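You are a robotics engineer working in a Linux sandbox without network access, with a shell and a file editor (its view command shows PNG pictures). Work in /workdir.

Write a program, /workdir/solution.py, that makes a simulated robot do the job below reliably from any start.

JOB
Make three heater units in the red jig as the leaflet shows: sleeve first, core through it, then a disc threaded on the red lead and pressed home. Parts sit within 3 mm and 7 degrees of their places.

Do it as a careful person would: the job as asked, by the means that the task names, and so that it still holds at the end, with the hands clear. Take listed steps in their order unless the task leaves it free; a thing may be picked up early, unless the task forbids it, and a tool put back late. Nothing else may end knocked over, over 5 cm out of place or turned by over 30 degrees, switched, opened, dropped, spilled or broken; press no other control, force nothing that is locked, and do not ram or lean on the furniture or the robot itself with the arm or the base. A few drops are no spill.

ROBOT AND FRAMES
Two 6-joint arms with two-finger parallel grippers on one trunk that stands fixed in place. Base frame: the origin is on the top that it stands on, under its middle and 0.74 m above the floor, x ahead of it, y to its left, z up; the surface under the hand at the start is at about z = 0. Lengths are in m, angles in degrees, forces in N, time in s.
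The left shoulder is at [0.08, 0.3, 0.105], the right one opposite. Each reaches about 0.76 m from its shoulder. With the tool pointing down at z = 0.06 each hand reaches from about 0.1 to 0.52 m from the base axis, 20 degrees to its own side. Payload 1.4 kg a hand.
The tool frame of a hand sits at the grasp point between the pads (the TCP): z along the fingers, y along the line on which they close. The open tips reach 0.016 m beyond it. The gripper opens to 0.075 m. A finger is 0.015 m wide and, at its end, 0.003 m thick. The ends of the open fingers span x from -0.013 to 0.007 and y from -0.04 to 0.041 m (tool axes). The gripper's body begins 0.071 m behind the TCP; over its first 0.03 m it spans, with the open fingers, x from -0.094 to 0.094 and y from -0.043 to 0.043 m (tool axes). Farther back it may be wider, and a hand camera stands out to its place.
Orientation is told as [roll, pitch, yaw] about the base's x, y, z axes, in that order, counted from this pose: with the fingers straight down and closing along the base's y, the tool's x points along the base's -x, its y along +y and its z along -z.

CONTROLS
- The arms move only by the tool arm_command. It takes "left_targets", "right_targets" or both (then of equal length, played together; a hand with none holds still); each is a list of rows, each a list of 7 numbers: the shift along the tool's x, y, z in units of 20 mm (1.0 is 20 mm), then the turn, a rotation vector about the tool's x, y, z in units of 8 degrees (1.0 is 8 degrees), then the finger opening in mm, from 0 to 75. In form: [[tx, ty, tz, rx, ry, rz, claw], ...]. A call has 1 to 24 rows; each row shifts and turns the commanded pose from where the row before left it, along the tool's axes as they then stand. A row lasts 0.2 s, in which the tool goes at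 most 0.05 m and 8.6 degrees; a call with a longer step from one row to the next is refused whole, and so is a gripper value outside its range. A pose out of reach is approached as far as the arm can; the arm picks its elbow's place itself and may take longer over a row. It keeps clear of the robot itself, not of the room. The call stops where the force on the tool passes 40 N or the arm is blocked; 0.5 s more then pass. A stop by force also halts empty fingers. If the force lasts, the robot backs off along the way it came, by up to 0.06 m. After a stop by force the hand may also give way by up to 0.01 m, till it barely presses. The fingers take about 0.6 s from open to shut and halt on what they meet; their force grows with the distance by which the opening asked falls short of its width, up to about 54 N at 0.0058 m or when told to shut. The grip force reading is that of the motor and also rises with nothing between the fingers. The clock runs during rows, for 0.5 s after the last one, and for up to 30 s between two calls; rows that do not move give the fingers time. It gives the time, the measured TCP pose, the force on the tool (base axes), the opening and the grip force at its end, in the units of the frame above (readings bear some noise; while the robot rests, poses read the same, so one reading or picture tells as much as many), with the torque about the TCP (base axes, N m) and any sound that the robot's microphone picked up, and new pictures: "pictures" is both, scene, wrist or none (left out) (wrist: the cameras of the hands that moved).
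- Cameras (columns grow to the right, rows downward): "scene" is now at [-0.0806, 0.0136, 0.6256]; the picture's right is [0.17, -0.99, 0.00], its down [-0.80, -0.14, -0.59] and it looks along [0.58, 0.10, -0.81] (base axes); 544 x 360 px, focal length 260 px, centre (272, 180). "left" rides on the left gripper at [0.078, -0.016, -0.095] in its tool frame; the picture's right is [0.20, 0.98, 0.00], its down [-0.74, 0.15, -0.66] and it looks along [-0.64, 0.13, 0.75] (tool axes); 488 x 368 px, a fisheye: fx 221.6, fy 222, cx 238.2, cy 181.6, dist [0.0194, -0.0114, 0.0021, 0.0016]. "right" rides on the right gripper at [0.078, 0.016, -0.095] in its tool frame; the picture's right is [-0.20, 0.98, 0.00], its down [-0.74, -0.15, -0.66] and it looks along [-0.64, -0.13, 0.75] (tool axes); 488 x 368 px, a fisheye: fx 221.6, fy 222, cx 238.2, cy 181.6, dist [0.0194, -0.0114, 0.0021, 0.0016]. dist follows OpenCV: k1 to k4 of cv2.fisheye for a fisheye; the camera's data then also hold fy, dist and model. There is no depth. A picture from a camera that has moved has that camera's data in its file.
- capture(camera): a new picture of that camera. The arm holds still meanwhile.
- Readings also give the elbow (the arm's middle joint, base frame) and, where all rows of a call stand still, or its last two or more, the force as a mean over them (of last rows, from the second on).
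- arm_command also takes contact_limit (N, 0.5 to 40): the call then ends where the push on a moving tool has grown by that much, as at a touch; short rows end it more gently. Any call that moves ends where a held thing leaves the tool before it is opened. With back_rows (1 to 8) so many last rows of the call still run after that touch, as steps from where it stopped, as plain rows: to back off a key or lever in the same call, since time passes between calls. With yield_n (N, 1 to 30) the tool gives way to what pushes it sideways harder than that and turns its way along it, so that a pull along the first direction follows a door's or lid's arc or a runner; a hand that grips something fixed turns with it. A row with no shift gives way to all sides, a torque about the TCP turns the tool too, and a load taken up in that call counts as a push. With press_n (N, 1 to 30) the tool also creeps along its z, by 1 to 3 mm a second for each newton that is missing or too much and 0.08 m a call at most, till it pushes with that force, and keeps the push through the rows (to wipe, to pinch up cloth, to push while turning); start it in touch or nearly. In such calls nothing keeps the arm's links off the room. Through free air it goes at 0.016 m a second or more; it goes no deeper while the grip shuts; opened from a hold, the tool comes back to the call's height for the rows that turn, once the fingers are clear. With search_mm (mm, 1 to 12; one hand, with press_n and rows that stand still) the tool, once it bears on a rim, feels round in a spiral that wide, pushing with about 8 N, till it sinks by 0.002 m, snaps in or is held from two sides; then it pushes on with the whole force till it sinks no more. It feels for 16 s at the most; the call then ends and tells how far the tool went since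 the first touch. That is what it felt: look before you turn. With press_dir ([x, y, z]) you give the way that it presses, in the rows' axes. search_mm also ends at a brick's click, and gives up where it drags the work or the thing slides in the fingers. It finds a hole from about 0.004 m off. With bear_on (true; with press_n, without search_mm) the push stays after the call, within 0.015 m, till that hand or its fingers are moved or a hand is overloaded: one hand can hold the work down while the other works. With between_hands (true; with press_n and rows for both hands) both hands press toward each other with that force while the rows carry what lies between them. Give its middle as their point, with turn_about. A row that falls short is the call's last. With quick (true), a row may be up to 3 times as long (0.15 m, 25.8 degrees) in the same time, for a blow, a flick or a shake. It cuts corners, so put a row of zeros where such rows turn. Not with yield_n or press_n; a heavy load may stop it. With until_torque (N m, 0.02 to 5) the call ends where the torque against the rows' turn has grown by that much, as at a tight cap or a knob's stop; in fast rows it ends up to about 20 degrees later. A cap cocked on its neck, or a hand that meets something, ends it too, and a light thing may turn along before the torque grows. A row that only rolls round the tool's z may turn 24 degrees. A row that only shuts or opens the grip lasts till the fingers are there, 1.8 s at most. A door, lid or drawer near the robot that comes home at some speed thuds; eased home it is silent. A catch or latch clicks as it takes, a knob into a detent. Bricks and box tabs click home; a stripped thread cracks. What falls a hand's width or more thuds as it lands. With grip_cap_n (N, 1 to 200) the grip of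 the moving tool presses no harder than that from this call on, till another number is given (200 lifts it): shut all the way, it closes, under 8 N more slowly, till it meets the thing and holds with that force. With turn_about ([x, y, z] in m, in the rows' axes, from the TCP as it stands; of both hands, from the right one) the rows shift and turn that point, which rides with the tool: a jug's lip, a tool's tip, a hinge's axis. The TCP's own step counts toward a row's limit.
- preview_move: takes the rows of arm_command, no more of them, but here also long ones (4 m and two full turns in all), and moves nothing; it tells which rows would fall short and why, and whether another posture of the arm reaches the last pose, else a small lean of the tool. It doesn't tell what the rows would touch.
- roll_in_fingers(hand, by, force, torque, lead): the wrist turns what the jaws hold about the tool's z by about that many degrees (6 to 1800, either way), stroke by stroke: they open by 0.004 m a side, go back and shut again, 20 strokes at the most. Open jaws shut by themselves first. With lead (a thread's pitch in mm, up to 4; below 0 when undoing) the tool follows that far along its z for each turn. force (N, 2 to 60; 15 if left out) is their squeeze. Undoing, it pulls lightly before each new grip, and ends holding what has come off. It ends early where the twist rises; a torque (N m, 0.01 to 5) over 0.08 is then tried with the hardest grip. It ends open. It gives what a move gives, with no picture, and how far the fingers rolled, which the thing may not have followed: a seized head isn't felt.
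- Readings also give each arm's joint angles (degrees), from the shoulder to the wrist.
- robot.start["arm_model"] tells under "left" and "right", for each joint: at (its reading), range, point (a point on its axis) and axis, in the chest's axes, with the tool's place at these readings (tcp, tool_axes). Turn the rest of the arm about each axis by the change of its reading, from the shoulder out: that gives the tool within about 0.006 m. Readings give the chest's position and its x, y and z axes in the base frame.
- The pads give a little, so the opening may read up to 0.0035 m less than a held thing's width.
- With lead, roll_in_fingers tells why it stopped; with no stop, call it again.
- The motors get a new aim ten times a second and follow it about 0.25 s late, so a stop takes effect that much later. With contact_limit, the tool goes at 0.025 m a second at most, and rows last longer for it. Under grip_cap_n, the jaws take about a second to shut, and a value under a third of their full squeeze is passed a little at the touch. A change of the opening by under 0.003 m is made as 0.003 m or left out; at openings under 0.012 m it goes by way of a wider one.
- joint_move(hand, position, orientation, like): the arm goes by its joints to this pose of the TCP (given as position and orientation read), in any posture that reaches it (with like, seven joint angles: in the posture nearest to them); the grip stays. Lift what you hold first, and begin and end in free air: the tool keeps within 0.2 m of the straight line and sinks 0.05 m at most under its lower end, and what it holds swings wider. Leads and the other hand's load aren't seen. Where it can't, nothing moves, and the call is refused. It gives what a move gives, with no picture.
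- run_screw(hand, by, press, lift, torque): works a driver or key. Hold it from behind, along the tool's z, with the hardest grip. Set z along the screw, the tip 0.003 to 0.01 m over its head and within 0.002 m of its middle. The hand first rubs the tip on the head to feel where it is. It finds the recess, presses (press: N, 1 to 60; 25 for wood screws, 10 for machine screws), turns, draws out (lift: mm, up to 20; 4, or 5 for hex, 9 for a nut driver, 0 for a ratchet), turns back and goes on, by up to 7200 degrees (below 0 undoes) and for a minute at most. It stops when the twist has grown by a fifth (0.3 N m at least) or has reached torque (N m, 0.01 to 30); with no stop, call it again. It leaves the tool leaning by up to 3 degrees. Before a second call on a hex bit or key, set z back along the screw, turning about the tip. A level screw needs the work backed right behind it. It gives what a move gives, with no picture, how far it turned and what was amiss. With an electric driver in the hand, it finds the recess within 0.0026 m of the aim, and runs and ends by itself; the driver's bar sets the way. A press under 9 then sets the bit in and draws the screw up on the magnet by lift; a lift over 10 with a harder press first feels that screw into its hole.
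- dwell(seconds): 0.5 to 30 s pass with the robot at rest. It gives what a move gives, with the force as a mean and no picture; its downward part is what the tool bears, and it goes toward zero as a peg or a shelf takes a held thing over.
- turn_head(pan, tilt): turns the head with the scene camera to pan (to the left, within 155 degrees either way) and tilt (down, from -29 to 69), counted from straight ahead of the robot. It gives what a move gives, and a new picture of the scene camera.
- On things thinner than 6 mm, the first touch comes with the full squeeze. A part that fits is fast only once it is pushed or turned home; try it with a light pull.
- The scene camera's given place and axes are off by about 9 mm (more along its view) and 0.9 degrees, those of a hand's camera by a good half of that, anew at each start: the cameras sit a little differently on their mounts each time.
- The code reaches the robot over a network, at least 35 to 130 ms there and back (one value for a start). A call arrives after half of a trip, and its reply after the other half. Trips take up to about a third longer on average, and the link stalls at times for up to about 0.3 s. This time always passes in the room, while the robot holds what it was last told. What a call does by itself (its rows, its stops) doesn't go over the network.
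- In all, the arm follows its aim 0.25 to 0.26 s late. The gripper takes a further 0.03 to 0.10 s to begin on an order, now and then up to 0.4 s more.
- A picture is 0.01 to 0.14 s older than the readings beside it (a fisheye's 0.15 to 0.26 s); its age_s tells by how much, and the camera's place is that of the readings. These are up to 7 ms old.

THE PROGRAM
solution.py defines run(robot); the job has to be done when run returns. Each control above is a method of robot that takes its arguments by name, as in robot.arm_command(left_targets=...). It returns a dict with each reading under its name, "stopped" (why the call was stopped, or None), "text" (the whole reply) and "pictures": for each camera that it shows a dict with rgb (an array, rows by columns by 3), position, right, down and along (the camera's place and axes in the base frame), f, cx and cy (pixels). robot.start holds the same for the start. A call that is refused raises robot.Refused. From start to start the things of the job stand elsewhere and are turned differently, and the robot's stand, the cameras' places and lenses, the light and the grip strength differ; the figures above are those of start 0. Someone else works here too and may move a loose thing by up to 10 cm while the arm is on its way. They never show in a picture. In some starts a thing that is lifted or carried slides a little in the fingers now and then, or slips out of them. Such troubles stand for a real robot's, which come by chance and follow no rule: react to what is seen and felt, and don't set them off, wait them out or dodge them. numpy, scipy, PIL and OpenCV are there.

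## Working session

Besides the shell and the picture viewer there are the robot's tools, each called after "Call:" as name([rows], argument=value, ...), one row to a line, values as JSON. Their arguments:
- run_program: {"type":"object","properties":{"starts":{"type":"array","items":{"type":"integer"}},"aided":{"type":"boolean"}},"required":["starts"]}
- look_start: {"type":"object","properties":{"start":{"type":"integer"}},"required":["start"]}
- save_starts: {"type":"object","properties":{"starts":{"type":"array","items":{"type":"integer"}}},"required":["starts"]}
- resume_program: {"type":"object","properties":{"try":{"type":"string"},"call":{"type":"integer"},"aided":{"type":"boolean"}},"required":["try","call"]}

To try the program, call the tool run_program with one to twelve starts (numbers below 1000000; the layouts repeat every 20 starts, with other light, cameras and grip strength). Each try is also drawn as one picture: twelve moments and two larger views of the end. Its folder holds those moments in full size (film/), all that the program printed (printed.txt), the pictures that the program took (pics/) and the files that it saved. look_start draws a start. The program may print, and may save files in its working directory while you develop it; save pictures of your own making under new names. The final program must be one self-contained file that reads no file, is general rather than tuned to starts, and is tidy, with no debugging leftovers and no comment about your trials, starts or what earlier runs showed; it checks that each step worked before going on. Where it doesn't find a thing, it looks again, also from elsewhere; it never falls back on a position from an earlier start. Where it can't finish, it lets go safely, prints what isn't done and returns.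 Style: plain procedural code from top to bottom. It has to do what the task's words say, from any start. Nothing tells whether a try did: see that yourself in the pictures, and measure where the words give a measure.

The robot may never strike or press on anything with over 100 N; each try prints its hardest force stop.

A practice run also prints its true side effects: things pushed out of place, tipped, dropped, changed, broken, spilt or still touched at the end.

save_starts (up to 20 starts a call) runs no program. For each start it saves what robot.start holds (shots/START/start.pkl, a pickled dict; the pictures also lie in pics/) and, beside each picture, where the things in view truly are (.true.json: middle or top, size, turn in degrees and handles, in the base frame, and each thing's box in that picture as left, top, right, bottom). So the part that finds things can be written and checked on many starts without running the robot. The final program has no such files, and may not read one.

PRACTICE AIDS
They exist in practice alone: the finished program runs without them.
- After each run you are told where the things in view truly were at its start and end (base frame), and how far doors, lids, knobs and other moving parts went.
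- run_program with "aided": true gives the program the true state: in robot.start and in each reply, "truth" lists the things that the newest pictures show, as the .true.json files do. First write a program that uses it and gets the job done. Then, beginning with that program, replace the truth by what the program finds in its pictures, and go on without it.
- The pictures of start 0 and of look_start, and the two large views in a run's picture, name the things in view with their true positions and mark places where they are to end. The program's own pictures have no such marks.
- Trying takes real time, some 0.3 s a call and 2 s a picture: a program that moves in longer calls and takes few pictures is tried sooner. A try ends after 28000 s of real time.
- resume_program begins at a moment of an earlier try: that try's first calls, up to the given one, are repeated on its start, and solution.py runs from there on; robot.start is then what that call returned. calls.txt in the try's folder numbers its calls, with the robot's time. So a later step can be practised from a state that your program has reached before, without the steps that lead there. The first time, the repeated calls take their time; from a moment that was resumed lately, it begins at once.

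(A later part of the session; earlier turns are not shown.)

Call:
run_program(starts=[730105,730215,730301,730402,730503,730604,730706,730807,730908,731009,731110,731218])

```text
start 730105: the program ran to its end; ended at 623 s after 636 calls; force stops 0; side effects: none; picture: runs/040_start730105/film.png
truly, at the start (base frame, m): large core middle [0.365, 0.132, 0.047], turned -107.0 degrees; large core middle [0.354, 0.081, 0.047], turned -98.0 degrees; large core middle [0.347, 0.029, 0.047], turned -89.0 degrees; leaflet middle [0.52, 0.219, 0.133], turned -89.0 degrees; small carton middle [0.557, -0.17, 0.04], turned -93.0 degrees; core holder middle [0.355, 0.08, 0.013], turned -100.0 degrees; shallow disc tray middle [0.102, 0.504, 0.008], turned -91.0 degrees; small carton middle [0.547, 0.65, 0.05], turned -86.0 degrees; sleeve holder middle [0.103, 0.012, 0.008], turned -102.0 degrees
truly, at the end (base frame, m): large sleeve middle [0.177, 0.175, 0.031], turned -90.0 degrees; large core middle [0.178, 0.286, 0.047], turned -60.0 degrees; large sleeve middle [0.177, 0.285, 0.031], turned -14.0 degrees; large core middle [0.178, 0.23, 0.047], turned -80.0 degrees; large sleeve middle [0.177, 0.23, 0.031], turned -30.0 degrees; large core middle [0.178, 0.174, 0.046], turned -90.0 degrees; large disc middle [0.178, 0.287, 0.061], turned -132.0 degrees; large disc middle [0.179, 0.173, 0.061], turned -163.0 degrees; large disc middle [0.179, 0.23, 0.061], turned -154.0 degrees; shallow disc tray middle [0.102, 0.504, 0.008], turned -91.0 degrees; yellow tray middle [0.127, -0.685, 0.013], turned -90.0 degrees; small carton middle [0.557, -0.17, 0.04], turned -93.0 degrees; small carton middle [0.547, 0.65, 0.05], turned -86.0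 degrees; packet middle [0.177, -0.835, 0.015], turned -76.0 degrees
Unit 1 is done.
Unit 2 is done.
Unit 3 is done.

start 730215: the program ran to its end; ended at 599 s after 630 calls; force stops 0; side effects: none; picture: runs/040_start730215/film.png
truly, at the start (base frame, m): large core middle [0.255, 0.12, 0.047], turned -101.0 degrees; leaflet middle [0.482, 0.179, 0.133], turned -99.0 degrees; small carton middle [0.557, -0.17, 0.04], turned -93.0 degrees; core holder middle [0.25, 0.068, 0.013], turned -94.0 degrees; shallow disc tray middle [0.171, 0.529, 0.008], turned -64.0 degrees; small carton middle [0.547, 0.65, 0.05], turned -86.0 degrees; sleeve holder middle [0.107, -0.012, 0.008], turned -104.0 degrees
truly, at the end (base frame, m): large sleeve middle [0.177, 0.175, 0.031], turned -44.0 degrees; large core middle [0.176, 0.231, 0.046], turned -90.0 degrees; large sleeve middle [0.177, 0.23, 0.031], turned -45.0 degrees; large core middle [0.176, 0.175, 0.047], turned -90.0 degrees; large sleeve middle [0.177, 0.285, 0.031], turned 19.0 degrees; large core middle [0.178, 0.286, 0.046], turned 19.0 degrees; large disc middle [0.179, 0.286, 0.061], turned -123.0 degrees; large disc middle [0.175, 0.232, 0.061], turned -124.0 degrees; large disc middle [0.175, 0.175, 0.061], turned -130.0 degrees; shallow disc tray middle [0.171, 0.529, 0.008], turned -64.0 degrees; yellow tray middle [0.127, -0.685, 0.013], turned -90.0 degrees; small carton middle [0.557, -0.17, 0.04], turned -93.0 degrees; small carton middle [0.547, 0.65, 0.05], turned -86.0 degrees; packet middle [0.177, -0.835, 0.015], turned -76.0 degrees
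Unit 1 is done.
Unit 2 is done.
Unit 3 is done.

start 730301: the program ran to its end; ended at 668 s after 674 calls; force stops 0; side effects: none; picture: runs/040_start730301/film.png
truly, at the start (base frame, m): large core middle [0.49, -0.063, 0.047], turned -87.0 degrees; large core middle [0.497, -0.114, 0.047], turned -78.0 degrees; large core middle [0.508, -0.165, 0.047], turned -69.0 degrees; large disc middle [0.28, 0.314, 0.008], turned -72.0 degrees; large disc middle [0.335, 0.271, 0.008], turned -72.0 degrees; large disc middle [0.371, 0.333, 0.008], turned -72.0 degrees; shallow disc tray middle [0.331, 0.301, 0.008], turned -70.0 degrees; core holder middle [0.498, -0.115, 0.013], turned -80.0 degrees; sleeve holder middle [0.2, -0.155, 0.008], turned -87.0 degrees; leaflet middle [0.662, 0.119, 0.133], turned -87.0 degrees; small carton middle [0.707, -0.32, 0.04], turned -93.0 degrees; small carton middle [0.697, 0.5, 0.05], turned -86.0 degrees
truly, at the end (base frame, m): large sleeve middle [0.327, 0.135, 0.031], turned -80.0 degrees; large core middle [0.327, 0.026, 0.046], turned -80.0 degrees; large sleeve middle [0.327, 0.08, 0.031], turned -81.0 degrees; large core middle [0.327, 0.136, 0.047], turned -80.0 degrees; large sleeve middle [0.327, 0.025, 0.031], turned -70.0 degrees; large core middle [0.327, 0.082, 0.046], turned -80.0 degrees; large disc middle [0.327, 0.027, 0.061], turned -69.0 degrees; large disc middle [0.327, 0.137, 0.061], turned -74.0 degrees; large disc middle [0.327, 0.082, 0.061], turned -83.0 degrees; shallow disc tray middle [0.331, 0.301, 0.008], turned -70.0 degrees; sleeve holder middle [0.2, -0.156, 0.008], turned -87.0 degrees; core holder middle [0.498, -0.115, 0.013], turned -80.0 degrees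; small carton middle [0.697, 0.5, 0.05], turned -86.0 degrees; yellow tray middle [0.277, -0.835, 0.013], turned -90.0 degrees; small carton middle [0.707, -0.32, 0.04], turned -93.0 degrees
Unit 1 is done.
Unit 2 is done.
Unit 3 is done.

start 730402: the program ran to its end; ended at 646 s after 688 calls; force stops 0; side effects: none; picture: runs/040_start730402/film.png
truly, at the start (base frame, m): large sleeve middle [0.368, -0.18, 0.019], turned -121.0 degrees; large core middle [0.48, -0.168, 0.047], turned -99.0 degrees; large sleeve middle [0.341, -0.225, 0.019], turned -121.0 degrees; large sleeve middle [0.315, -0.269, 0.019], turned -121.0 degrees; large core middle [0.477, -0.272, 0.047], turned -81.0 degrees; large disc middle [0.243, 0.231, 0.008], turned -86.0 degrees; large disc middle [0.287, 0.176, 0.008], turned -86.0 degrees; large disc middle [0.336, 0.228, 0.008], turned -86.0 degrees; sleeve holder middle [0.341, -0.225, 0.008], turned -121.0 degrees; core holder middle [0.478, -0.22, 0.013], turned -92.0 degrees; shallow disc tray middle [0.29, 0.207, 0.008], turned -84.0 degrees; small carton middle [0.697, 0.4, 0.05], turned -86.0 degrees; small carton middle [0.707, -0.42, 0.04], turned -93.0 degrees; leaflet middle [0.669, -0.062, 0.133], turned -87.0 degrees
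truly, at the end (base frame, m): large sleeve middle [0.327, 0.035, 0.031], turned -90.0 degrees; large core middle [0.328, 0.035, 0.047], turned -90.0 degrees; large sleeve middle [0.327, -0.02, 0.031], turned -93.0 degrees; large core middle [0.328, -0.075, 0.047], turned -90.0 degrees; large sleeve middle [0.327, -0.075, 0.031], turned -90.0 degrees; large core middle [0.328, -0.02, 0.047], turned -90.0 degrees; large disc middle [0.328, 0.035, 0.061], turned -96.0 degrees; large disc middle [0.329, -0.074, 0.061], turned -135.0 degrees; large disc middle [0.328, -0.02, 0.061], turned -76.0 degrees; sleeve holder middle [0.342, -0.224, 0.008], turned -121.0 degrees; shallow disc tray middle [0.29, 0.206, 0.008], turned -84.0 degrees; core holder middle [0.478, -0.221, 0.013], turned -92.0 degrees; small carton middle [0.697, 0.4, 0.05], turned -86.0 degrees; small carton middle [0.707, -0.42, 0.04], turned -93.0 degrees
Unit 1 is done.
Unit 2 is done.
Unit 3 is done.

start 730503: the program ran to its end; ended at 1750 s after 1472 calls; force stops 1, the hardest at 62 N; side effects: none; picture: runs/040_start730503/film.png
truly, at the start (base frame, m): large core middle [0.375, 0.111, 0.047], turned -122.0 degrees; large core middle [0.351, 0.065, 0.047], turned -113.0 degrees; large disc middle [0.236, 0.41, 0.008], turned -117.0 degrees; large disc middle [0.244, 0.34, 0.008], turned -117.0 degrees; large disc middle [0.314, 0.359, 0.008], turned -117.0 degrees; leaflet middle [0.531, 0.153, 0.133], turned -89.0 degrees; shallow disc tray middle [0.263, 0.365, 0.008], turned -115.0 degrees; small carton middle [0.557, -0.22, 0.04], turned -93.0 degrees; core holder middle [0.352, 0.064, 0.013], turned -115.0 degrees; small carton middle [0.547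, 0.6, 0.05], turned -86.0 degrees; sleeve holder middle [0.098, -0.108, 0.008], turned -86.0 degrees
truly, at the end (base frame, m): large sleeve middle [0.177, 0.235, 0.031], turned 29.0 degrees; large core middle [0.178, 0.124, 0.047], turned 3.0 degrees; large sleeve middle [0.177, 0.18, 0.031], turned -90.0 degrees; large core middle [0.178, 0.179, 0.047], turned -91.0 degrees; large sleeve middle [0.177, 0.125, 0.031], turned -86.0 degrees; large core middle [0.177, 0.235, 0.047], turned -122.0 degrees; large disc middle [0.179, 0.124, 0.061], turned -157.0 degrees; large disc middle [0.245, 0.34, 0.008], turned -117.0 degrees; large disc middle [0.178, 0.179, 0.061], turned -147.0 degrees; shallow disc tray middle [0.263, 0.365, 0.008], turned -115.0 degrees; small carton middle [0.557, -0.22, 0.04], turned -93.0 degrees; yellow tray middle [0.127, -0.735, 0.013], turned -90.0 degrees; small carton middle [0.547, 0.6, 0.05], turned -86.0 degrees; sleeve holder middle [0.098, -0.107, 0.008], turned -86.0 degrees
Unit 1 lacks: core, disc.
Unit 2 is done.
Unit 3 is done.

start 730604: the program ran to its end; ended at 644 s after 662 calls; force stops 0; side effects: none; picture: runs/040_start730604/film.png
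truly, at the start (base frame, m): large core middle [0.494, -0.065, 0.047], turned -105.0 degrees; large core middle [0.484, -0.116, 0.047], turned -96.0 degrees; large core middle [0.478, -0.167, 0.047], turned -87.0 degrees; large disc middle [0.225, 0.36, 0.008], turned -56.0 degrees; large disc middle [0.29, 0.334, 0.008], turned -56.0 degrees; large disc middle [0.307, 0.403, 0.008], turned -56.0 degrees; shallow disc tray middle [0.278, 0.362, 0.008], turned -54.0 degrees; core holder middle [0.485, -0.117, 0.013], turned -98.0 degrees; leaflet middle [0.656, 0.143, 0.133], turned -86.0 degrees; small carton middle [0.707, -0.32, 0.04], turned -93.0 degrees; sleeve holder middle [0.179, -0.059, 0.008], turned -54.0 degrees; small carton middle [0.697, 0.5, 0.05], turned -86.0 degrees
truly, at the end (base frame, m): large sleeve middle [0.327, 0.08, 0.031], turned -80.0 degrees; large core middle [0.328, 0.136, 0.047], turned -80.0 degrees; large sleeve middle [0.327, 0.135, 0.031], turned -79.0 degrees; large core middle [0.328, 0.08, 0.047], turned -80.0 degrees; large sleeve middle [0.327, 0.025, 0.031], turned -77.0 degrees; large core middle [0.328, 0.025, 0.047], turned -78.0 degrees; large disc middle [0.329, 0.08, 0.061], turned -105.0 degrees; large disc middle [0.328, 0.136, 0.061], turned -78.0 degrees; large disc middle [0.329, 0.025, 0.061], turned -76.0 degrees; shallow disc tray middle [0.278, 0.362, 0.008], turned -54.0 degrees; core holder middle [0.485, -0.117, 0.013], turned -98.0 degrees; sleeve holder middle [0.178, -0.058, 0.008], turned -54.0 degrees; small carton middle [0.697, 0.5, 0.05], turned -86.0 degrees; yellow tray middle [0.277, -0.835, 0.013], turned -90.0 degrees; small carton middle [0.707, -0.32, 0.04], turned -93.0 degrees
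Unit 1 is done.
Unit 2 is done.
Unit 3 is done.

start 730706: the program ran to its end; ended at 703 s after 707 calls; force stops 0; side effects: none; picture: runs/040_start730706/film.png
truly, at the start (base frame, m): large sleeve middle [0.251, -0.16, 0.019], turned -86.0 degrees; large core middle [0.521, -0.154, 0.047], turned -117.0 degrees; large sleeve middle [0.254, -0.212, 0.019], turned -86.0 degrees; large core middle [0.502, -0.202, 0.047], turned -108.0 degrees; large sleeve middle [0.257, -0.264, 0.019], turned -86.0 degrees; large core middle [0.486, -0.251, 0.047], turned -99.0 degrees; large disc middle [0.288, 0.208, 0.008], turned -66.0 degrees; large disc middle [0.348, 0.172, 0.008], turned -66.0 degrees; large disc middle [0.377, 0.237, 0.008], turned -66.0 degrees; shallow disc tray middle [0.341, 0.201, 0.008], turned -64.0 degrees; core holder middle [0.502, -0.203, 0.013], turned -110.0 degrees; sleeve holder middle [0.254, -0.212, 0.008], turned -86.0 degrees; small carton middle [0.697, 0.4, 0.05], turned -86.0 degrees; small carton middle [0.707, -0.42, 0.04], turned -93.0 degrees; leaflet middle [0.673, -0.035, 0.133], turned -92.0 degrees
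truly, at the end (base frame, m): large sleeve middle [0.327, 0.035, 0.031], turned -89.0 degrees; large core middle [0.326, -0.019, 0.046], turned -90.0 degrees; large sleeve middle [0.327, -0.02, 0.031], turned -90.0 degrees; large core middle [0.328, 0.035, 0.047], turned -90.0 degrees; large sleeve middle [0.327, -0.075, 0.031], turned -85.0 degrees; large core middle [0.328, -0.074, 0.047], turned -85.0 degrees; large disc middle [0.329, -0.074, 0.061], turned -45.0 degrees; large disc middle [0.325, -0.018, 0.061], turned -58.0 degrees; large disc middle [0.328, 0.035, 0.061], turned -74.0 degrees; sleeve holder middle [0.254, -0.213, 0.008], turned -86.0 degrees; shallow disc tray middle [0.341, 0.201, 0.008], turned -64.0 degrees; core holder middle [0.502, -0.203, 0.013], turned -110.0 degrees; small carton middle [0.697, 0.4, 0.05], turned -86.0 degrees; small carton middle [0.707, -0.42, 0.04], turned -93.0 degrees
Unit 1 is done.
Unit 2 is done.
Unit 3 is done.

start 730807: the program ran to its end; ended at 681 s after 662 calls; force stops 0; side effects: none; picture: runs/040_start730807/film.png
truly, at the start (base frame, m): large core middle [0.434, -0.112, 0.047], turned -109.0 degrees; large core middle [0.422, -0.162, 0.047], turned -100.0 degrees; large core middle [0.413, -0.213, 0.047], turned -91.0 degrees; large disc middle [0.277, 0.333, 0.008], turned -110.0 degrees; large disc middle [0.295, 0.265, 0.008], turned -110.0 degrees; large disc middle [0.361, 0.293, 0.008], turned -110.0 degrees; shallow disc tray middle [0.309, 0.292, 0.008], turned -108.0 degrees; core holder middle [0.423, -0.163, 0.013], turned -102.0 degrees; sleeve holder middle [0.238, -0.17, 0.008], turned -108.0 degrees; leaflet middle [0.616, 0.148, 0.133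], turned -91.0 degrees; small carton middle [0.707, -0.32, 0.04], turned -93.0 degrees; small carton middle [0.697, 0.5, 0.05], turned -86.0 degrees
truly, at the end (base frame, m): large sleeve middle [0.327, 0.135, 0.031], turned -80.0 degrees; large core middle [0.328, 0.026, 0.047], turned -80.0 degrees; large sleeve middle [0.327, 0.08, 0.031], turned -80.0 degrees; large core middle [0.328, 0.134, 0.047], turned -80.0 degrees; large sleeve middle [0.327, 0.025, 0.031], turned -79.0 degrees; large core middle [0.328, 0.08, 0.047], turned -80.0 degrees; large disc middle [0.328, 0.133, 0.061], turned -140.0 degrees; large disc middle [0.329, 0.08, 0.061], turned -100.0 degrees; large disc middle [0.328, 0.026, 0.061], turned -110.0 degrees; shallow disc tray middle [0.31, 0.292, 0.008], turned -108.0 degrees; sleeve holder middle [0.239, -0.169, 0.008], turned -108.0 degrees; core holder middle [0.423, -0.163, 0.013], turned -102.0 degrees; yellow tray middle [0.277, -0.835, 0.013], turned -90.0 degrees; small carton middle [0.697, 0.5, 0.05], turned -86.0 degrees; leaflet middle [0.616, 0.148, 0.133], turned -91.0 degrees
Unit 1 is done.
Unit 2 is done.
Unit 3 is done.

start 730908: the program ran to its end; ended at 645 s after 637 calls; force stops 0; side effects: none; picture: runs/040_start730908/film.png
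truly, at the start (base frame, m): large core middle [0.369, 0.117, 0.047], turned -98.0 degrees; large core middle [0.366, 0.066, 0.047], turned -89.0 degrees; large core middle [0.367, 0.014, 0.047], turned -80.0 degrees; large disc middle [0.237, 0.537, 0.008], turned -120.0 degrees; large disc middle [0.242, 0.467, 0.008], turned -120.0 degrees; large disc middle [0.312, 0.482, 0.008], turned -120.0 degrees; leaflet middle [0.526, 0.214, 0.133], turned -85.0 degrees; core holder middle [0.367, 0.065, 0.013], turned -91.0 degrees; small carton middle [0.607, -0.17, 0.04], turned -93.0 degrees; shallow disc tray middle [0.262, 0.49, 0.008], turned -118.0 degrees; sleeve holder middle [0.16, 0.015, 0.008], turned -74.0 degrees; small carton middle [0.597, 0.65, 0.05], turned -86.0 degrees
truly, at the end (base frame, m): large sleeve middle [0.227, 0.285, 0.031], turned -44.0 degrees; large core middle [0.226, 0.23, 0.047], turned -90.0 degrees; large sleeve middle [0.227, 0.23, 0.031], turned 67.0 degrees; large core middle [0.226, 0.174, 0.046], turned -90.0 degrees; large sleeve middle [0.227, 0.175, 0.031], turned 55.0 degrees; large core middle [0.228, 0.284, 0.047], turned -80.0 degrees; large disc middle [0.225, 0.174, 0.061], turned 178.0 degrees; large disc middle [0.225, 0.231, 0.061], turned -163.0 degrees; large disc middle [0.229, 0.284, 0.061], turned 167.0 degrees; shallow disc tray middle [0.262, 0.49, 0.008], turned -118.0 degrees; yellow tray middle [0.177, -0.685, 0.013], turned -90.0 degrees; small carton middle [0.607, -0.17, 0.04], turned -93.0 degrees; packet middle [0.227, -0.835, 0.015], turned -76.0 degrees; small carton middle [0.597, 0.65, 0.05], turned -86.0 degrees
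Unit 1 is done.
Unit 2 is done.
Unit 3 is done.

start 731009: the program ran to its end; ended at 652 s after 654 calls; force stops 0; side effects: none; picture: runs/040_start731009/film.png
truly, at the start (base frame, m): large core middle [0.419, 0.019, 0.047], turned -101.0 degrees; large core middle [0.413, -0.032, 0.047], turned -92.0 degrees; large core middle [0.411, -0.084, 0.047], turned -83.0 degrees; large disc middle [0.2, 0.373, 0.008], turned -73.0 degrees; large disc middle [0.255, 0.329, 0.008], turned -73.0 degrees; large disc middle [0.292, 0.39, 0.008], turned -73.0 degrees; shallow disc tray middle [0.252, 0.359, 0.008], turned -71.0 degrees; leaflet middle [0.651, 0.209, 0.133], turned -89.0 degrees; core holder middle [0.414, -0.033, 0.013], turned -94.0 degrees; small carton middle [0.707, -0.22, 0.04], turned -93.0 degrees; sleeve holder middle [0.21, -0.051, 0.008], turned -120.0 degrees; small carton middle [0.697, 0.6, 0.05], turned -86.0 degrees
truly, at the end (base frame, m): large sleeve middle [0.327, 0.18, 0.031], turned -89.0 degrees; large core middle [0.328, 0.234, 0.046], turned -90.0 degrees; large sleeve middle [0.327, 0.235, 0.031], turned -90.0 degrees; large core middle [0.327, 0.181, 0.046], turned -89.0 degrees; large sleeve middle [0.327, 0.125, 0.031], turned -85.0 degrees; large core middle [0.326, 0.126, 0.046], turned -85.0 degrees; large disc middle [0.325, 0.127, 0.061], turned -132.0 degrees; large disc middle [0.329, 0.234, 0.061], turned -112.0 degrees; large disc middle [0.327, 0.182, 0.061], turned -92.0 degrees; shallow disc tray middle [0.252, 0.36, 0.008], turned -71.0 degrees; yellow tray middle [0.277, -0.735, 0.013], turned -90.0 degrees; sleeve holder middle [0.21, -0.05, 0.008], turned -120.0 degrees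; core holder middle [0.414, -0.033, 0.013], turned -94.0 degrees
Unit 1 is done.
Unit 2 is done.
Unit 3 is done.

start 731110: the program ran to its end; ended at 646 s after 689 calls; force stops 0; side effects: none; picture: runs/040_start731110/film.png
truly, at the start (base frame, m): large sleeve middle [0.303, -0.124, 0.019], turned -91.0 degrees; large core middle [0.472, -0.051, 0.047], turned -106.0 degrees; large sleeve middle [0.301, -0.176, 0.019], turned -91.0 degrees; large core middle [0.463, -0.102, 0.047], turned -97.0 degrees; large sleeve middle [0.3, -0.228, 0.019], turned -91.0 degrees; large core middle [0.456, -0.154, 0.047], turned -88.0 degrees; large disc middle [0.215, 0.378, 0.008], turned -80.0 degrees; large disc middle [0.264, 0.327, 0.008], turned -80.0 degrees; large disc middle [0.309, 0.383, 0.008], turned -80.0 degrees; shallow disc tray middle [0.264, 0.357, 0.008], turned -78.0 degrees; sleeve holder middle [0.301, -0.176, 0.008], turned -91.0 degrees; core holder middle [0.463, -0.103, 0.013], turned -99.0 degrees; small carton middle [0.707, -0.32, 0.04], turned -93.0 degrees; leaflet middle [0.641, 0.026, 0.133], turned -88.0 degrees; small carton middle [0.697, 0.5, 0.05], turned -86.0 degrees
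truly, at the end (base frame, m): large sleeve middle [0.327, 0.025, 0.031], turned -75.0 degrees; large core middle [0.328, 0.134, 0.046], turned -95.0 degrees; large sleeve middle [0.327, 0.08, 0.031], turned -90.0 degrees; large core middle [0.326, 0.081, 0.046], turned -91.0 degrees; large sleeve middle [0.327, 0.135, 0.031], turned -82.0 degrees; large core middle [0.326, 0.027, 0.046], turned -75.0 degrees; large disc middle [0.328, 0.133, 0.061], turned -114.0 degrees; large disc middle [0.326, 0.027, 0.061], turned -86.0 degrees; large disc middle [0.325, 0.082, 0.061], turned -98.0 degrees; shallow disc tray middle [0.264, 0.36, 0.008], turned -78.0 degrees; sleeve holder middle [0.301, -0.176, 0.008], turned -91.0 degrees; core holder middle [0.463, -0.103, 0.013], turned -99.0 degrees; small carton middle [0.697, 0.5, 0.05], turned -86.0 degrees; yellow tray middle [0.277, -0.835, 0.013], turned -90.0 degrees; small carton middle [0.707, -0.32, 0.04], turned -93.0 degrees
Unit 1 is done.
Unit 2 is done.
Unit 3 is done.

start 731218: the program ran to its end; ended at 645 s after 714 calls; force stops 0; side effects: none; picture: runs/040_start731218/film.png
truly, at the start (base frame, m): large core middle [0.52, -0.024, 0.047], turned -123.0 degrees; large core middle [0.496, -0.069, 0.047], turned -114.0 degrees; large core middle [0.475, -0.117, 0.047], turned -105.0 degrees; large disc middle [0.209, 0.463, 0.008], turned -75.0 degrees; large disc middle [0.263, 0.417, 0.008], turned -75.0 degrees; large disc middle [0.301, 0.477, 0.008], turned -75.0 degrees; shallow disc tray middle [0.26, 0.448, 0.008], turned -73.0 degrees; core holder middle [0.496, -0.07, 0.013], turned -116.0 degrees; small carton middle [0.707, -0.22, 0.04], turned -93.0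 degrees; sleeve holder middle [0.213, -0.01, 0.008], turned -118.0 degrees
truly, at the end (base frame, m): large sleeve middle [0.327, 0.235, 0.031], turned -91.0 degrees; large core middle [0.328, 0.125, 0.047], turned -90.0 degrees; large sleeve middle [0.327, 0.18, 0.031], turned -90.0 degrees; large core middle [0.328, 0.18, 0.047], turned -90.0 degrees; large sleeve middle [0.327, 0.125, 0.031], turned -90.0 degrees; large core middle [0.328, 0.234, 0.047], turned -91.0 degrees; large disc middle [0.329, 0.18, 0.061], turned -127.0 degrees; large disc middle [0.328, 0.125, 0.061], turned -106.0 degrees; large disc middle [0.328, 0.233, 0.061], turned -96.0 degrees; shallow disc tray middle [0.26, 0.447, 0.008], turned -73.0 degrees; yellow tray middle [0.277, -0.735, 0.013], turned -90.0 degrees; leaflet middle [0.635, 0.268, 0.133], turned -81.0 degrees
Unit 1 is done.
Unit 2 is done.
Unit 3 is done.
```

View /workdir/runs/040_start730503/film.png

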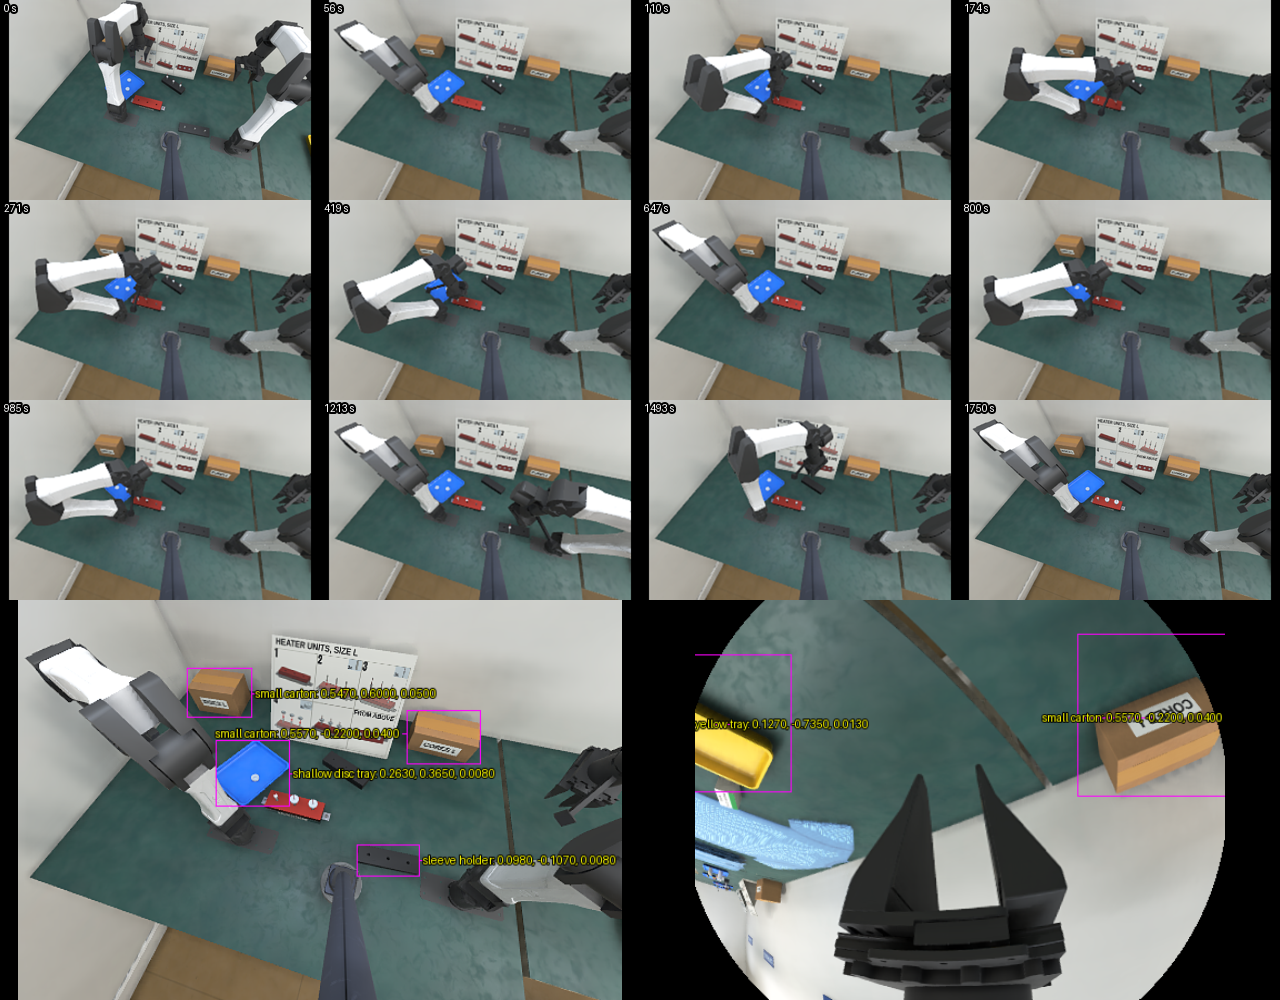

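```bash
cd /workdir/dev; cat path.py; ls ../runs/040_start730503 ; ls ../runs/040_start730503/pics | wc -l; head -3 ../runs/040_start730503/calls.txt; grep -n -i -E "stop|force" ../runs/040_start730503/calls.txt | head
```

```text
"path.py RUN [a b]: where the hand was at each picture, from the pictures' json (works for final builds)"
import glob,json,numpy as np,sys
sys.path.insert(0,'/workdir/dev');import final_037 as S
from scipy.spatial.transform import Rotation as R
def eye(f):
    d=json.load(open(f));return S.frame(R.from_matrix(np.c_[d['right'],d['down'],d['along']]).as_matrix(),d['position'])
P=f'/workdir/runs/{sys.argv[1]}/pics/';a,b=map(int,sys.argv[2:4]) if len(sys.argv)>2 else (0,9999)
M={h:S.inverse(S.frame(S.FINGERS_DOWN,[0.398,s*0.298,0.131]))@eye(P+f'000_{h}.json') for h,s in(('left',1),('right',-1))}
last=None;out=[]
for f in sorted(glob.glob(P+'*t.json'),key=lambda f:int(f.split('/')[-1].split('_')[0])):
    n,h=f.split('/')[-1][:-5].split('_');n=int(n)
    if a<=n<=b:
        T=eye(f)@S.inverse(M[h]);ang=R.from_matrix(T[:3,:3]@S.FINGERS_DOWN).as_euler('ZYX',degrees=True);p=T[:3,3]*1e3
        if len(sys.argv)>2 or last is None or np.linalg.norm(p[:2]-last[:2])>30: out.append('%d%s(%.0f,%.0f,%.0f|%.0f,%.0f)'%(n,h[0].upper(),*p,ang[0],-ang[1]));last=p
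print(' '.join(out))
calls.txt
film
film.png
pics
printed.txt
solution.py
548
1 0.1 s capture
2 0.1 s capture
3 0.2 s preview_move
```

```bash
cd /workdir/dev; python path.py 040_start730503; echo; cat src/f_plan.py src/h_pick.py
```

```text
0L(398,298,131|0,-0) 0R(398,-298,131|0,-0) 1L(398,298,131|-0,-0) 2R(398,-298,131|0,0) 7L(290,451,189|10,58) 14R(288,-451,188|-10,58) 25L(196,152,141|-48,9) 34R(102,-107,141|78,12) 43L(323,74,138|-41,16) 50L(94,-51,86|-90,-1) 65L(178,242,97|1,-2) 123L(106,-150,87|-25,19) 140L(176,130,99|-19,19) 283L(98,-99,90|-17,14) 298L(175,188,100|-9,14) 342L(345,72,118|-22,28) 356L(173,186,134|0,28) 445L(329,20,118|-15,13) 458L(177,245,134|-79,17) 524L(329,89,141|-38,15) 527L(310,44,141|-15,16) 542R(314,-2,140|80,19) 557L(326,87,142|-8,17) 572R(333,43,140|82,20) 587L(238,147,141|-10,16) 597L(128,70,142|-43,16) 608L(197,160,142|-15,6) 623R(170,144,140|106,20) 634R(102,-107,142|108,15) 649L(249,258,142|17,7) 664R(195,139,140|103,28) 677L(252,338,143|40,15) 691L(372,115,124|-32,23) 703L(168,233,140|1,24) 1023L(368,106,124|-31,22) 1039L(328,87,135|-37,16) 1042L(343,121,135|-2,16) 1057R(341,61,140|82,22) 1076L(412,93,72|-117,1) 1108L(89,-73,82|3,-1) 1122L(330,86,135|-38,16) 1129R(96,-106,143|110,20) 1170R(168,125,130|3,49) 1222L(328,90,134|-37,16) 1229R(97,-107,142|111,22) 1254L(87,-76,138|-55,16) 1264L(126,70,138|-43,16) 1275L(241,149,136|-10,16) 1286L(203,163,137|-13,4) 1300R(170,144,141|107,19) 1314L(326,89,135|-8,15) 1329R(333,42,140|82,20) 1343L(253,262,136|19,7) 1357R(194,138,141|104,27) 1371L(253,337,135|40,15) 1386L(229,406,60|40,12) 1413L(178,121,134|1,11) 1454L(306,358,59|10,18) 1486L(174,183,139|-19,19)


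# ---------------------------------------------------------------- choosing a grip

# The hand in the tool frame: as points of fingers, body and camera, and as balls (place and radius).
HAND_POINTS = MM * np.vstack([
    [[x, side * y, z] for side in (-1, 1) for x, y, z in (
        (6, 19, 10), (6, 24, -10), (-28, 19, -10), (6, 33, -32), (-45, 22, -30), (6, 43, -55), (-55, 36, -55))],
    list(itertools.product((-50, -25, 0, 25, 50), (-50, -25, 0, 25, 50), (-71,))),
    list(itertools.product((64, 94), (-30, 0, 30), (-78, -112))),
    list(itertools.product((-98,), (-30, 0, 30), (-55,)))])
HAND_BALLS = MM * np.array([[-30, 0, -172, 64], [-28, 0, -35, 60], [12, 0, -126, 25]])

# A lying part is taken with the fingers leaning back; a quarter turn then brings it upright at this lean.
# The hand has room for that only if the part lies on top of a block.
SLANT = 48.0


def grip_pose(kind, place, yaw, lean):
    """The tool's pose that holds an upright part whose lower end is at place."""
    corners = TIP_CORNERS @ hand_axes(0.0, lean).T
    pinch = np.array([corners[0, 0] + 5 * MM * (1 - lean / 45), 0.0, corners[:, 2].min() - KINDS[kind]["grip"]])
    return frame(hand_axes(yaw, lean), place - about_z(yaw) @ pinch)


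def lying_grip_pose(kind, part, yaw, lean):
    """The tool's pose that holds a lying part, with the fingertips just clear of what it lies on."""
    corners = TIP_CORNERS @ hand_axes(0.0, lean).T
    fingertip = np.array([corners[:, 0].mean(), 0.0, corners[:, 2].min() + KINDS[kind]["width"] / 2 - 0.8 * MM])
    pinch = part[..., :3, 3] + KINDS[kind]["lying grip"] * part[..., :3, 2]
    return frame(hand_axes(yaw, lean), pinch - about_z(yaw) @ fingertip)


def socket(name, index, height=0.0):
    """The pose of a hole of the jig or of a holder, this high above the block's top."""
    pitch = JIG_PITCH if name == "jig" else HOLDER_PITCH
    return PLACES[name] @ frame(None, [(index - 1) * pitch, 0.0, height])


def gap_to_robot(hand, poses):
    """How far the hand stays from its own arm and base, from the other arm and from the scene camera's pole."""
    balls = np.vstack([HAND_BALLS, np.r_[HANDS[hand]["mount"][:3, 3] - 0.035 * UP, 0.023]])
    centres, base = apply(poses, balls[:, :3]), HANDS[hand]["base"]
    _, shoulder, elbow = arm_shape(hand, poses)
    other = base * [1, -1, 1]
    gaps = []
    for foot, head, radius in ((shoulder * [1, 1, 0], shoulder - 0.03 * UP, 0.053), (shoulder, elbow, 0.045),
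                               (base + [0, -0.07, 0.026], base + [0, 0.07, 0.026], 0.047),
                               (other, other + 0.4 * UP, 0.06), (0 * UP, 0.6 * UP, 0.042)):
        offsets, length = centres - foot[..., None, :], (head - foot)[..., None, :]
        share = np.clip((offsets * length).sum(-1) / (length ** 2).sum(-1), 0, 1)
        gaps.append((np.linalg.norm(offsets - share[..., None] * length, axis=-1) - balls[:, 3]).min(-1) - radius)
    return np.min(gaps, axis=0)


def standing_tops():
    """The tops of the parts that stand in the holders and in the jig."""
    tops = [apply(pose, length * UP) for kind, length in (("sleeve", SLEEVE_LENGTH), ("core", CORE_LENGTH))
            for pose in STOCK[kind] if not is_lying(pose)]
    tops += [socket("jig", k, STANDING[count])[:3, 3] for k, count in enumerate(UNITS) if count]
    return np.reshape(tops, (-1, 3))


def gap_to_parts(poses, place):
    """How far the hand stays from the tops of the standing parts, other than the one at place."""
    tops = standing_tops()
    offsets = apply(poses, HAND_POINTS)[:, :, None] - tops[np.linalg.norm((tops - place)[:, :2], axis=1) > 8 * MM]
    gaps = np.hypot(np.linalg.norm(offsets[..., :2], axis=-1), 1.5 * np.maximum(offsets[..., 2], 0))
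    return gaps.min(axis=(1, 2), initial=1.0)


def crowding(kind, poses, place):
    """The cost of coming close to the table, the blocks or the discs other than at place, with the open hand."""
    y = KINDS[kind]["opening"] / 2 / MM + 3
    tips = MM * np.array([[x, side * y, z] for side in (-1, 1) for x, z in ((6, 16), (-8, 13), (-17, 3))])
    points = apply(poses, np.vstack([tips, HAND_POINTS]))
    things = [(np.abs(outside(name, points)) - 6 * MM if name == "tray" else outside(name, points), size[3])
              for name, size in BLOCKS.items()]
    things += [(np.linalg.norm((points - disc[:3, 3])[..., :2], axis=-1) - DISC_RADIUS, disc[2, 3] + DISC_HEIGHT)
               for disc in STOCK["disc"] if np.linalg.norm((disc[:3, 3] - place)[:2]) > 0.02]
    gap = np.min([np.maximum(beside, 3 * (points[..., 2] - top) + 0.012) for beside, top in things], axis=(0, 2))
    under_table = points[..., 2].min(axis=1) < -4 * MM
    return np.maximum(0, 0.012 - gap) / (1.5 * MM) + np.maximum(0, -gap) / (0.2 * MM) + 100.0 * under_table


def stand_costs(hand, poses, place, lift):
    """How awkward each of these poses is for holding a part at place and for raising it from there."""
    aims = as_command(hand, poses)
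    every = np.array([poses, aims, shifted(aims, lift * UP)])
    room = arm_shape(hand, every[1:])[0].min(axis=0)
    robot_gap, part_gap = gap_to_robot(hand, every).min(axis=0), gap_to_parts(poses, place)
    twist = wrapped(bearing(poses[:, :3, 1]) - 90 - bearing(poses[:, :3, 3] - HANDS[hand]["base"]))
    costs = (np.maximum(0, 14 - room) ** 2 / 20 + (twist / 60) ** 2
             + (np.maximum(0, 0.018 - robot_gap) / (6 * MM)) ** 2 + np.maximum(0, 0.032 - part_gap) / (1.5 * MM)
             + 100.0 * ((room < 2) | (robot_gap < -0.012) | (part_gap < 0.016)))
    for other, pose in TROUBLES:
        turned = np.degrees(Rotation.from_matrix(poses[:, :3, :3] @ pose[:3, :3].T).magnitude())
        costs += (other == hand) * (apart(poses, pose) < 0.025) * np.maximum(0, 8 - turned / 4)
    return costs


def holder_of(kind, part):
    """The name of the holder in which this part stands, or None if it is loose."""
    name = kind + " holder"
    held = name in PLACES and outside(name, part[:3, 3]) < 0 and part[2, 3] < PLACES[name][2, 3] - 8 * MM
    return name if held and not is_lying(part) else None


def holder_hole(kind, part):
    return min(range(3), key=lambda k: apart(socket(kind + " holder", k), part))


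def best_stand(hand, kind, pose, lean, block, lift):
    """The best yaw for holding a part that stands at pose, in a hole of this block or loose, and its cost."""
    turns = np.arange(-180.0, 180.0, 10.0)
    yaws = bearing(pose[:3, 0]) + turns
    poses = grip_pose(kind, pose[:3, 3], yaws, lean)
    costs = stand_costs(hand, poses, pose[:3, 3], lift)
    if block:
        costs += 2.0 * np.cos(np.radians(yaws - bearing(PLACES[block][:3, 0]))) ** 2
    else:
        costs += crowding(kind, poses, pose[:3, 3])
    if kind == "core":
        costs += np.minimum((wrapped(turns, 90) / 15) ** 2, 3 if block == "jig" else np.inf)
    return yaws[np.argmin(costs)], costs.min()


def seat_stands(hand, kind, holes, lean):
    facts = KINDS[kind]
    return [best_stand(hand, kind, socket("jig", hole, facts["seat"]), lean, "jig", facts["depth"] + 0.02)
            for hole in holes]


def plan_grip(kind, holes):
    """Shares the upright parts in stock out among the holes. Returns the grip for the most awkward pair, or None."""
    sources, best = [source for source in STOCK[kind] if not is_lying(source)], {}
    for hand, lean in itertools.product(HANDS, range(-30, 46, 5)):
        picks = [best_stand(hand, kind, source, lean, holder_of(kind, source), KINDS[kind]["lift"])
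                 for source in sources]
        sets = seat_stands(hand, kind, holes, lean)
        for i, j in itertools.product(range(len(picks)), range(len(sets))):
            cost = picks[i][1] + sets[j][1] + ((lean - 18) / 12) ** 2 + 0.5 * (not HANDS[hand]["busy"])
            if (i, j) not in best or cost < best[i, j]["cost"]:
                best[i, j] = {"cost": cost, "hand": hand, "source": sources[i], "pick": (picks[i][0], lean),
                              "hole": holes[j], "set": (sets[j][0], lean)}
    costs = np.reshape([grip["cost"] for grip in best.values()], (-1, len(holes)))
    grips = [best[pair] for pair in zip(*linear_sum_assignment(costs)) if best[pair]["cost"] < 100]
    return max(grips, key=lambda grip: grip["cost"], default=None)


def low_costs(hand, kind, poses):
    """How awkward these poses down at the table are. The wrist has to stay where the blocks show there is room."""
    corners = np.vstack([apply(PLACES[name], CORNERS * size[:3] / 2) for name, size in BLOCKS.items()])
    wrists = apply(poses, HAND_BALLS[:, :3])[:, 0]
    beyond = (wrists[:, :2] > corners[:, :2].max(axis=0)).any(axis=1) | (wrists[:, 1] < corners[:, 1].min() - 0.1)
    at_other_arm = np.linalg.norm((wrists - HANDS[hand]["base"] * [1, -1, 1])[:, :2], axis=1) < 0.23
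    return stand_costs(hand, poses, 0 * UP, 0.04) + crowding(kind, poses, 0 * UP) + 100.0 * (beyond | at_other_arm)


def plan_raising(kind, holes, parts, extra=0.0):
    """The best grip for swinging a part upright that lies in one of these ways, each with an extra cost."""
    grips, yaws = [], bearing(parts[:, :3, 2])
    for hand in HANDS:
        costs = low_costs(hand, kind, lying_grip_pose(kind, parts, yaws, SLANT - 90)) + extra
        k = np.argmin(costs)
        grips += [{"cost": costs[k] + cost, "hand": hand, "source": parts[k], "pick": (yaws[k], SLANT - 90),
                   "hole": hole, "set": (yaw, SLANT), "way": k}
                  for hole, (yaw, cost) in zip(holes, seat_stands(hand, kind, holes, SLANT))]
    return min(grips, key=lambda grip: grip["cost"])


def plan_lying(kind, holes, part):
    """The grip that swings a lying part upright, or else one that only shifts it to a better place, or None."""
    turns = np.array([0.0, 180.0] if kind == "sleeve" else [0.0])
    ways = loose_pose(kind, np.tile(foot_of(kind, part), (len(turns), 1)), bearing(part[:3, 2]) + turns)
    raising, grips = plan_raising(kind, holes, ways), []
    turns = np.arange(-180.0, 180.0, 10.0)
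    yaws = bearing(part[:3, 2]) + turns
    for hand, lean in itertools.product(HANDS, range(-10, 36, 5)):
        costs = low_costs(hand, kind, lying_grip_pose(kind, part, yaws, lean)) + (wrapped(turns, 180) / 15) ** 2
        grips.append({"cost": costs.min() + (lean / 12) ** 2 + 20, "hand": hand, "source": part,
                      "pick": (yaws[np.argmin(costs)], lean)})
    return min((grip for grip in [raising] + grips if grip["cost"] < 100), key=lambda g: g["cost"], default=None)
# ---------------------------------------------------------------- taking a part

def at_source(kind, grip, part, height=0.0):
    if is_lying(part):
        return lying_grip_pose(kind, shifted(part, height * UP), *grip["pick"])
    return grip_pose(kind, part[:3, 3] + height * UP, *grip["pick"])


def at_seat(kind, grip, height=0.0):
    return grip_pose(kind, socket("jig", grip["hole"], KINDS[kind]["seat"] + height)[:3, 3], *grip["set"])


def can_reach(hand, pose):
    use(hand)
    goal = as_command(hand, pose)
    return "every row is in reach" in preview(hand, route(hand, HANDS[hand]["aim"], goal)[:-1] + [goal])


def choose_grip(kind, holes):
    """The best way of bringing a part in stock to one of these holes that the arm can really do."""
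    lying = [part for part in STOCK[kind] if is_lying(part)]
    for _ in range(25):
        grip = (plan_lying(kind, holes, lying[0]) if lying else None) or plan_grip(kind, holes)
        if grip is None:
            return None
        stands = [at_source(kind, grip, grip["source"])] + ([at_seat(kind, grip)] if "hole" in grip else [])
        refused = [(grip["hand"], pose) for pose in stands if not can_reach(grip["hand"], pose)]
        if not refused:
            return grip
        TROUBLES.extend(refused)
    return None


def reach_into_holder(kind, grip):
    """Brings the open fingers round a part in its holder. Returns the part's pose, or None if it is gone."""
    hand, name = grip["hand"], kind + " holder"
    index = holder_hole(kind, grip["source"])
    view = look(hand)
    part = in_holder(view, kind, index) if sight_block(hand, view, name) else None
    if part is None:
        return None
    inside = inverse(PLACES[name]) @ part
    move(hand, within_reach(hand, at_source(kind, grip, part, KINDS[kind]["hover"])))
    for height in (0.012, 0.0, 0.0, 0.0):
        if not settle(hand, at_source(kind, grip, part, height), within=0.8 * MM):
            return None
        if not sight_block(hand, look(hand), name, close=True):
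            return None
        part = PLACES[name] @ inside
        miss = np.linalg.norm((at_source(kind, grip, part) - tool_pose(hand))[:3, 3])
        if miss < 1.3 * MM:
            break
    return part if miss < 3 * MM else None


def reach_round(kind, grip):
    """Brings the open fingers round a loose part. A light touch on what it rests on tells its height."""
    hand, part = grip["hand"], grip["source"]
    block = block_under(foot_of(kind, part))
    if block not in (None, "tray"):
        inside = inverse(PLACES[block]) @ part
        if sight_block(hand, look(hand), block):
            part = PLACES[block] @ inside
            settle(hand, at_source(kind, grip, part, KINDS[kind]["hover"]), within=3 * MM)
    for doubt, height in (((15, 15, 2.5), 0.018), ((2, 2, 1), 0.012)):
        part = refind(look(hand), kind, part, doubt)
        if part is None:
            return None
        settle(hand, at_source(kind, grip, part, height), within=MM)
    if not lower(hand, 0.03 + (0.0 if is_lying(part) else KINDS[kind]["grip"]), 2 * MM):
        return None
    view = look(hand)
    part = along_ray(view, part, foot_of(kind, part), apply(view["tool"], TIP_CORNERS)[:, 2].min())
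    for doubt in ((3, 3, 0.05), (1.5, 1.5, 0.05)):
        part = refind(view, kind, part, doubt)
        if part is None:
            return None
        settle(hand, at_source(kind, grip, part), within=0.6 * MM)
        view = look(hand)
    return part


def along_ray(view, pose, place, height):
    """The pose, slid along the camera's line of sight through place, until that is at this height."""
    ray = place - view["eye"][:3, 3]
    return shifted(pose, ray * (height - place[2]) / ray[2])


def holding(hand, kind):
    width = KINDS[kind]["width"]
    return max(width - 4.5 * MM, 2.5 * MM) < LINK["reply"][hand + "_opening"] < width + 2 * MM


def pinch_height(kind):
    return KINDS[kind]["grip"] + 4 * MM


def between_pads(kind, pose):
    """A part's pose in the tool frame once the pads have centred and straightened it."""
    pinch = pinch_height(kind)
    axis = unit(pose[:3, 2] * [1, 0, 1])
    turn = np.c_[np.cross([0, 1, 0], axis), [0, 1, 0], axis]
    return frame(turn, apply(pose, pinch * UP) * [1, 0, 1] - pinch * axis)


def pick(kind, grip):
    """Takes the part and lifts it. Returns its pose in the tool frame, or None."""
    hand, facts = grip["hand"], KINDS[kind]
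    LINK["last seen"] = foot_of(kind, grip["source"])
    index = np.argmin([np.linalg.norm(foot_of(kind, pose) - LINK["last seen"]) for pose in STOCK[kind]])
    if not travel(hand, at_source(kind, grip, grip["source"], facts["hover"]), opening=facts["opening"]):
        return None
    part = (reach_into_holder if holder_of(kind, grip["source"]) else reach_round)(kind, grip)
    if part is None:
        return None
    held = between_pads(kind, inverse(tool_pose(hand)) @ part)
    set_fingers(hand, 0.0)
    if holding(hand, kind):
        rise(hand, facts["lift"])
    if not holding(hand, kind):
        set_fingers(hand, facts["opening"])
        return None
    del STOCK[kind][index]
    grip["source"] = part
    return held
```

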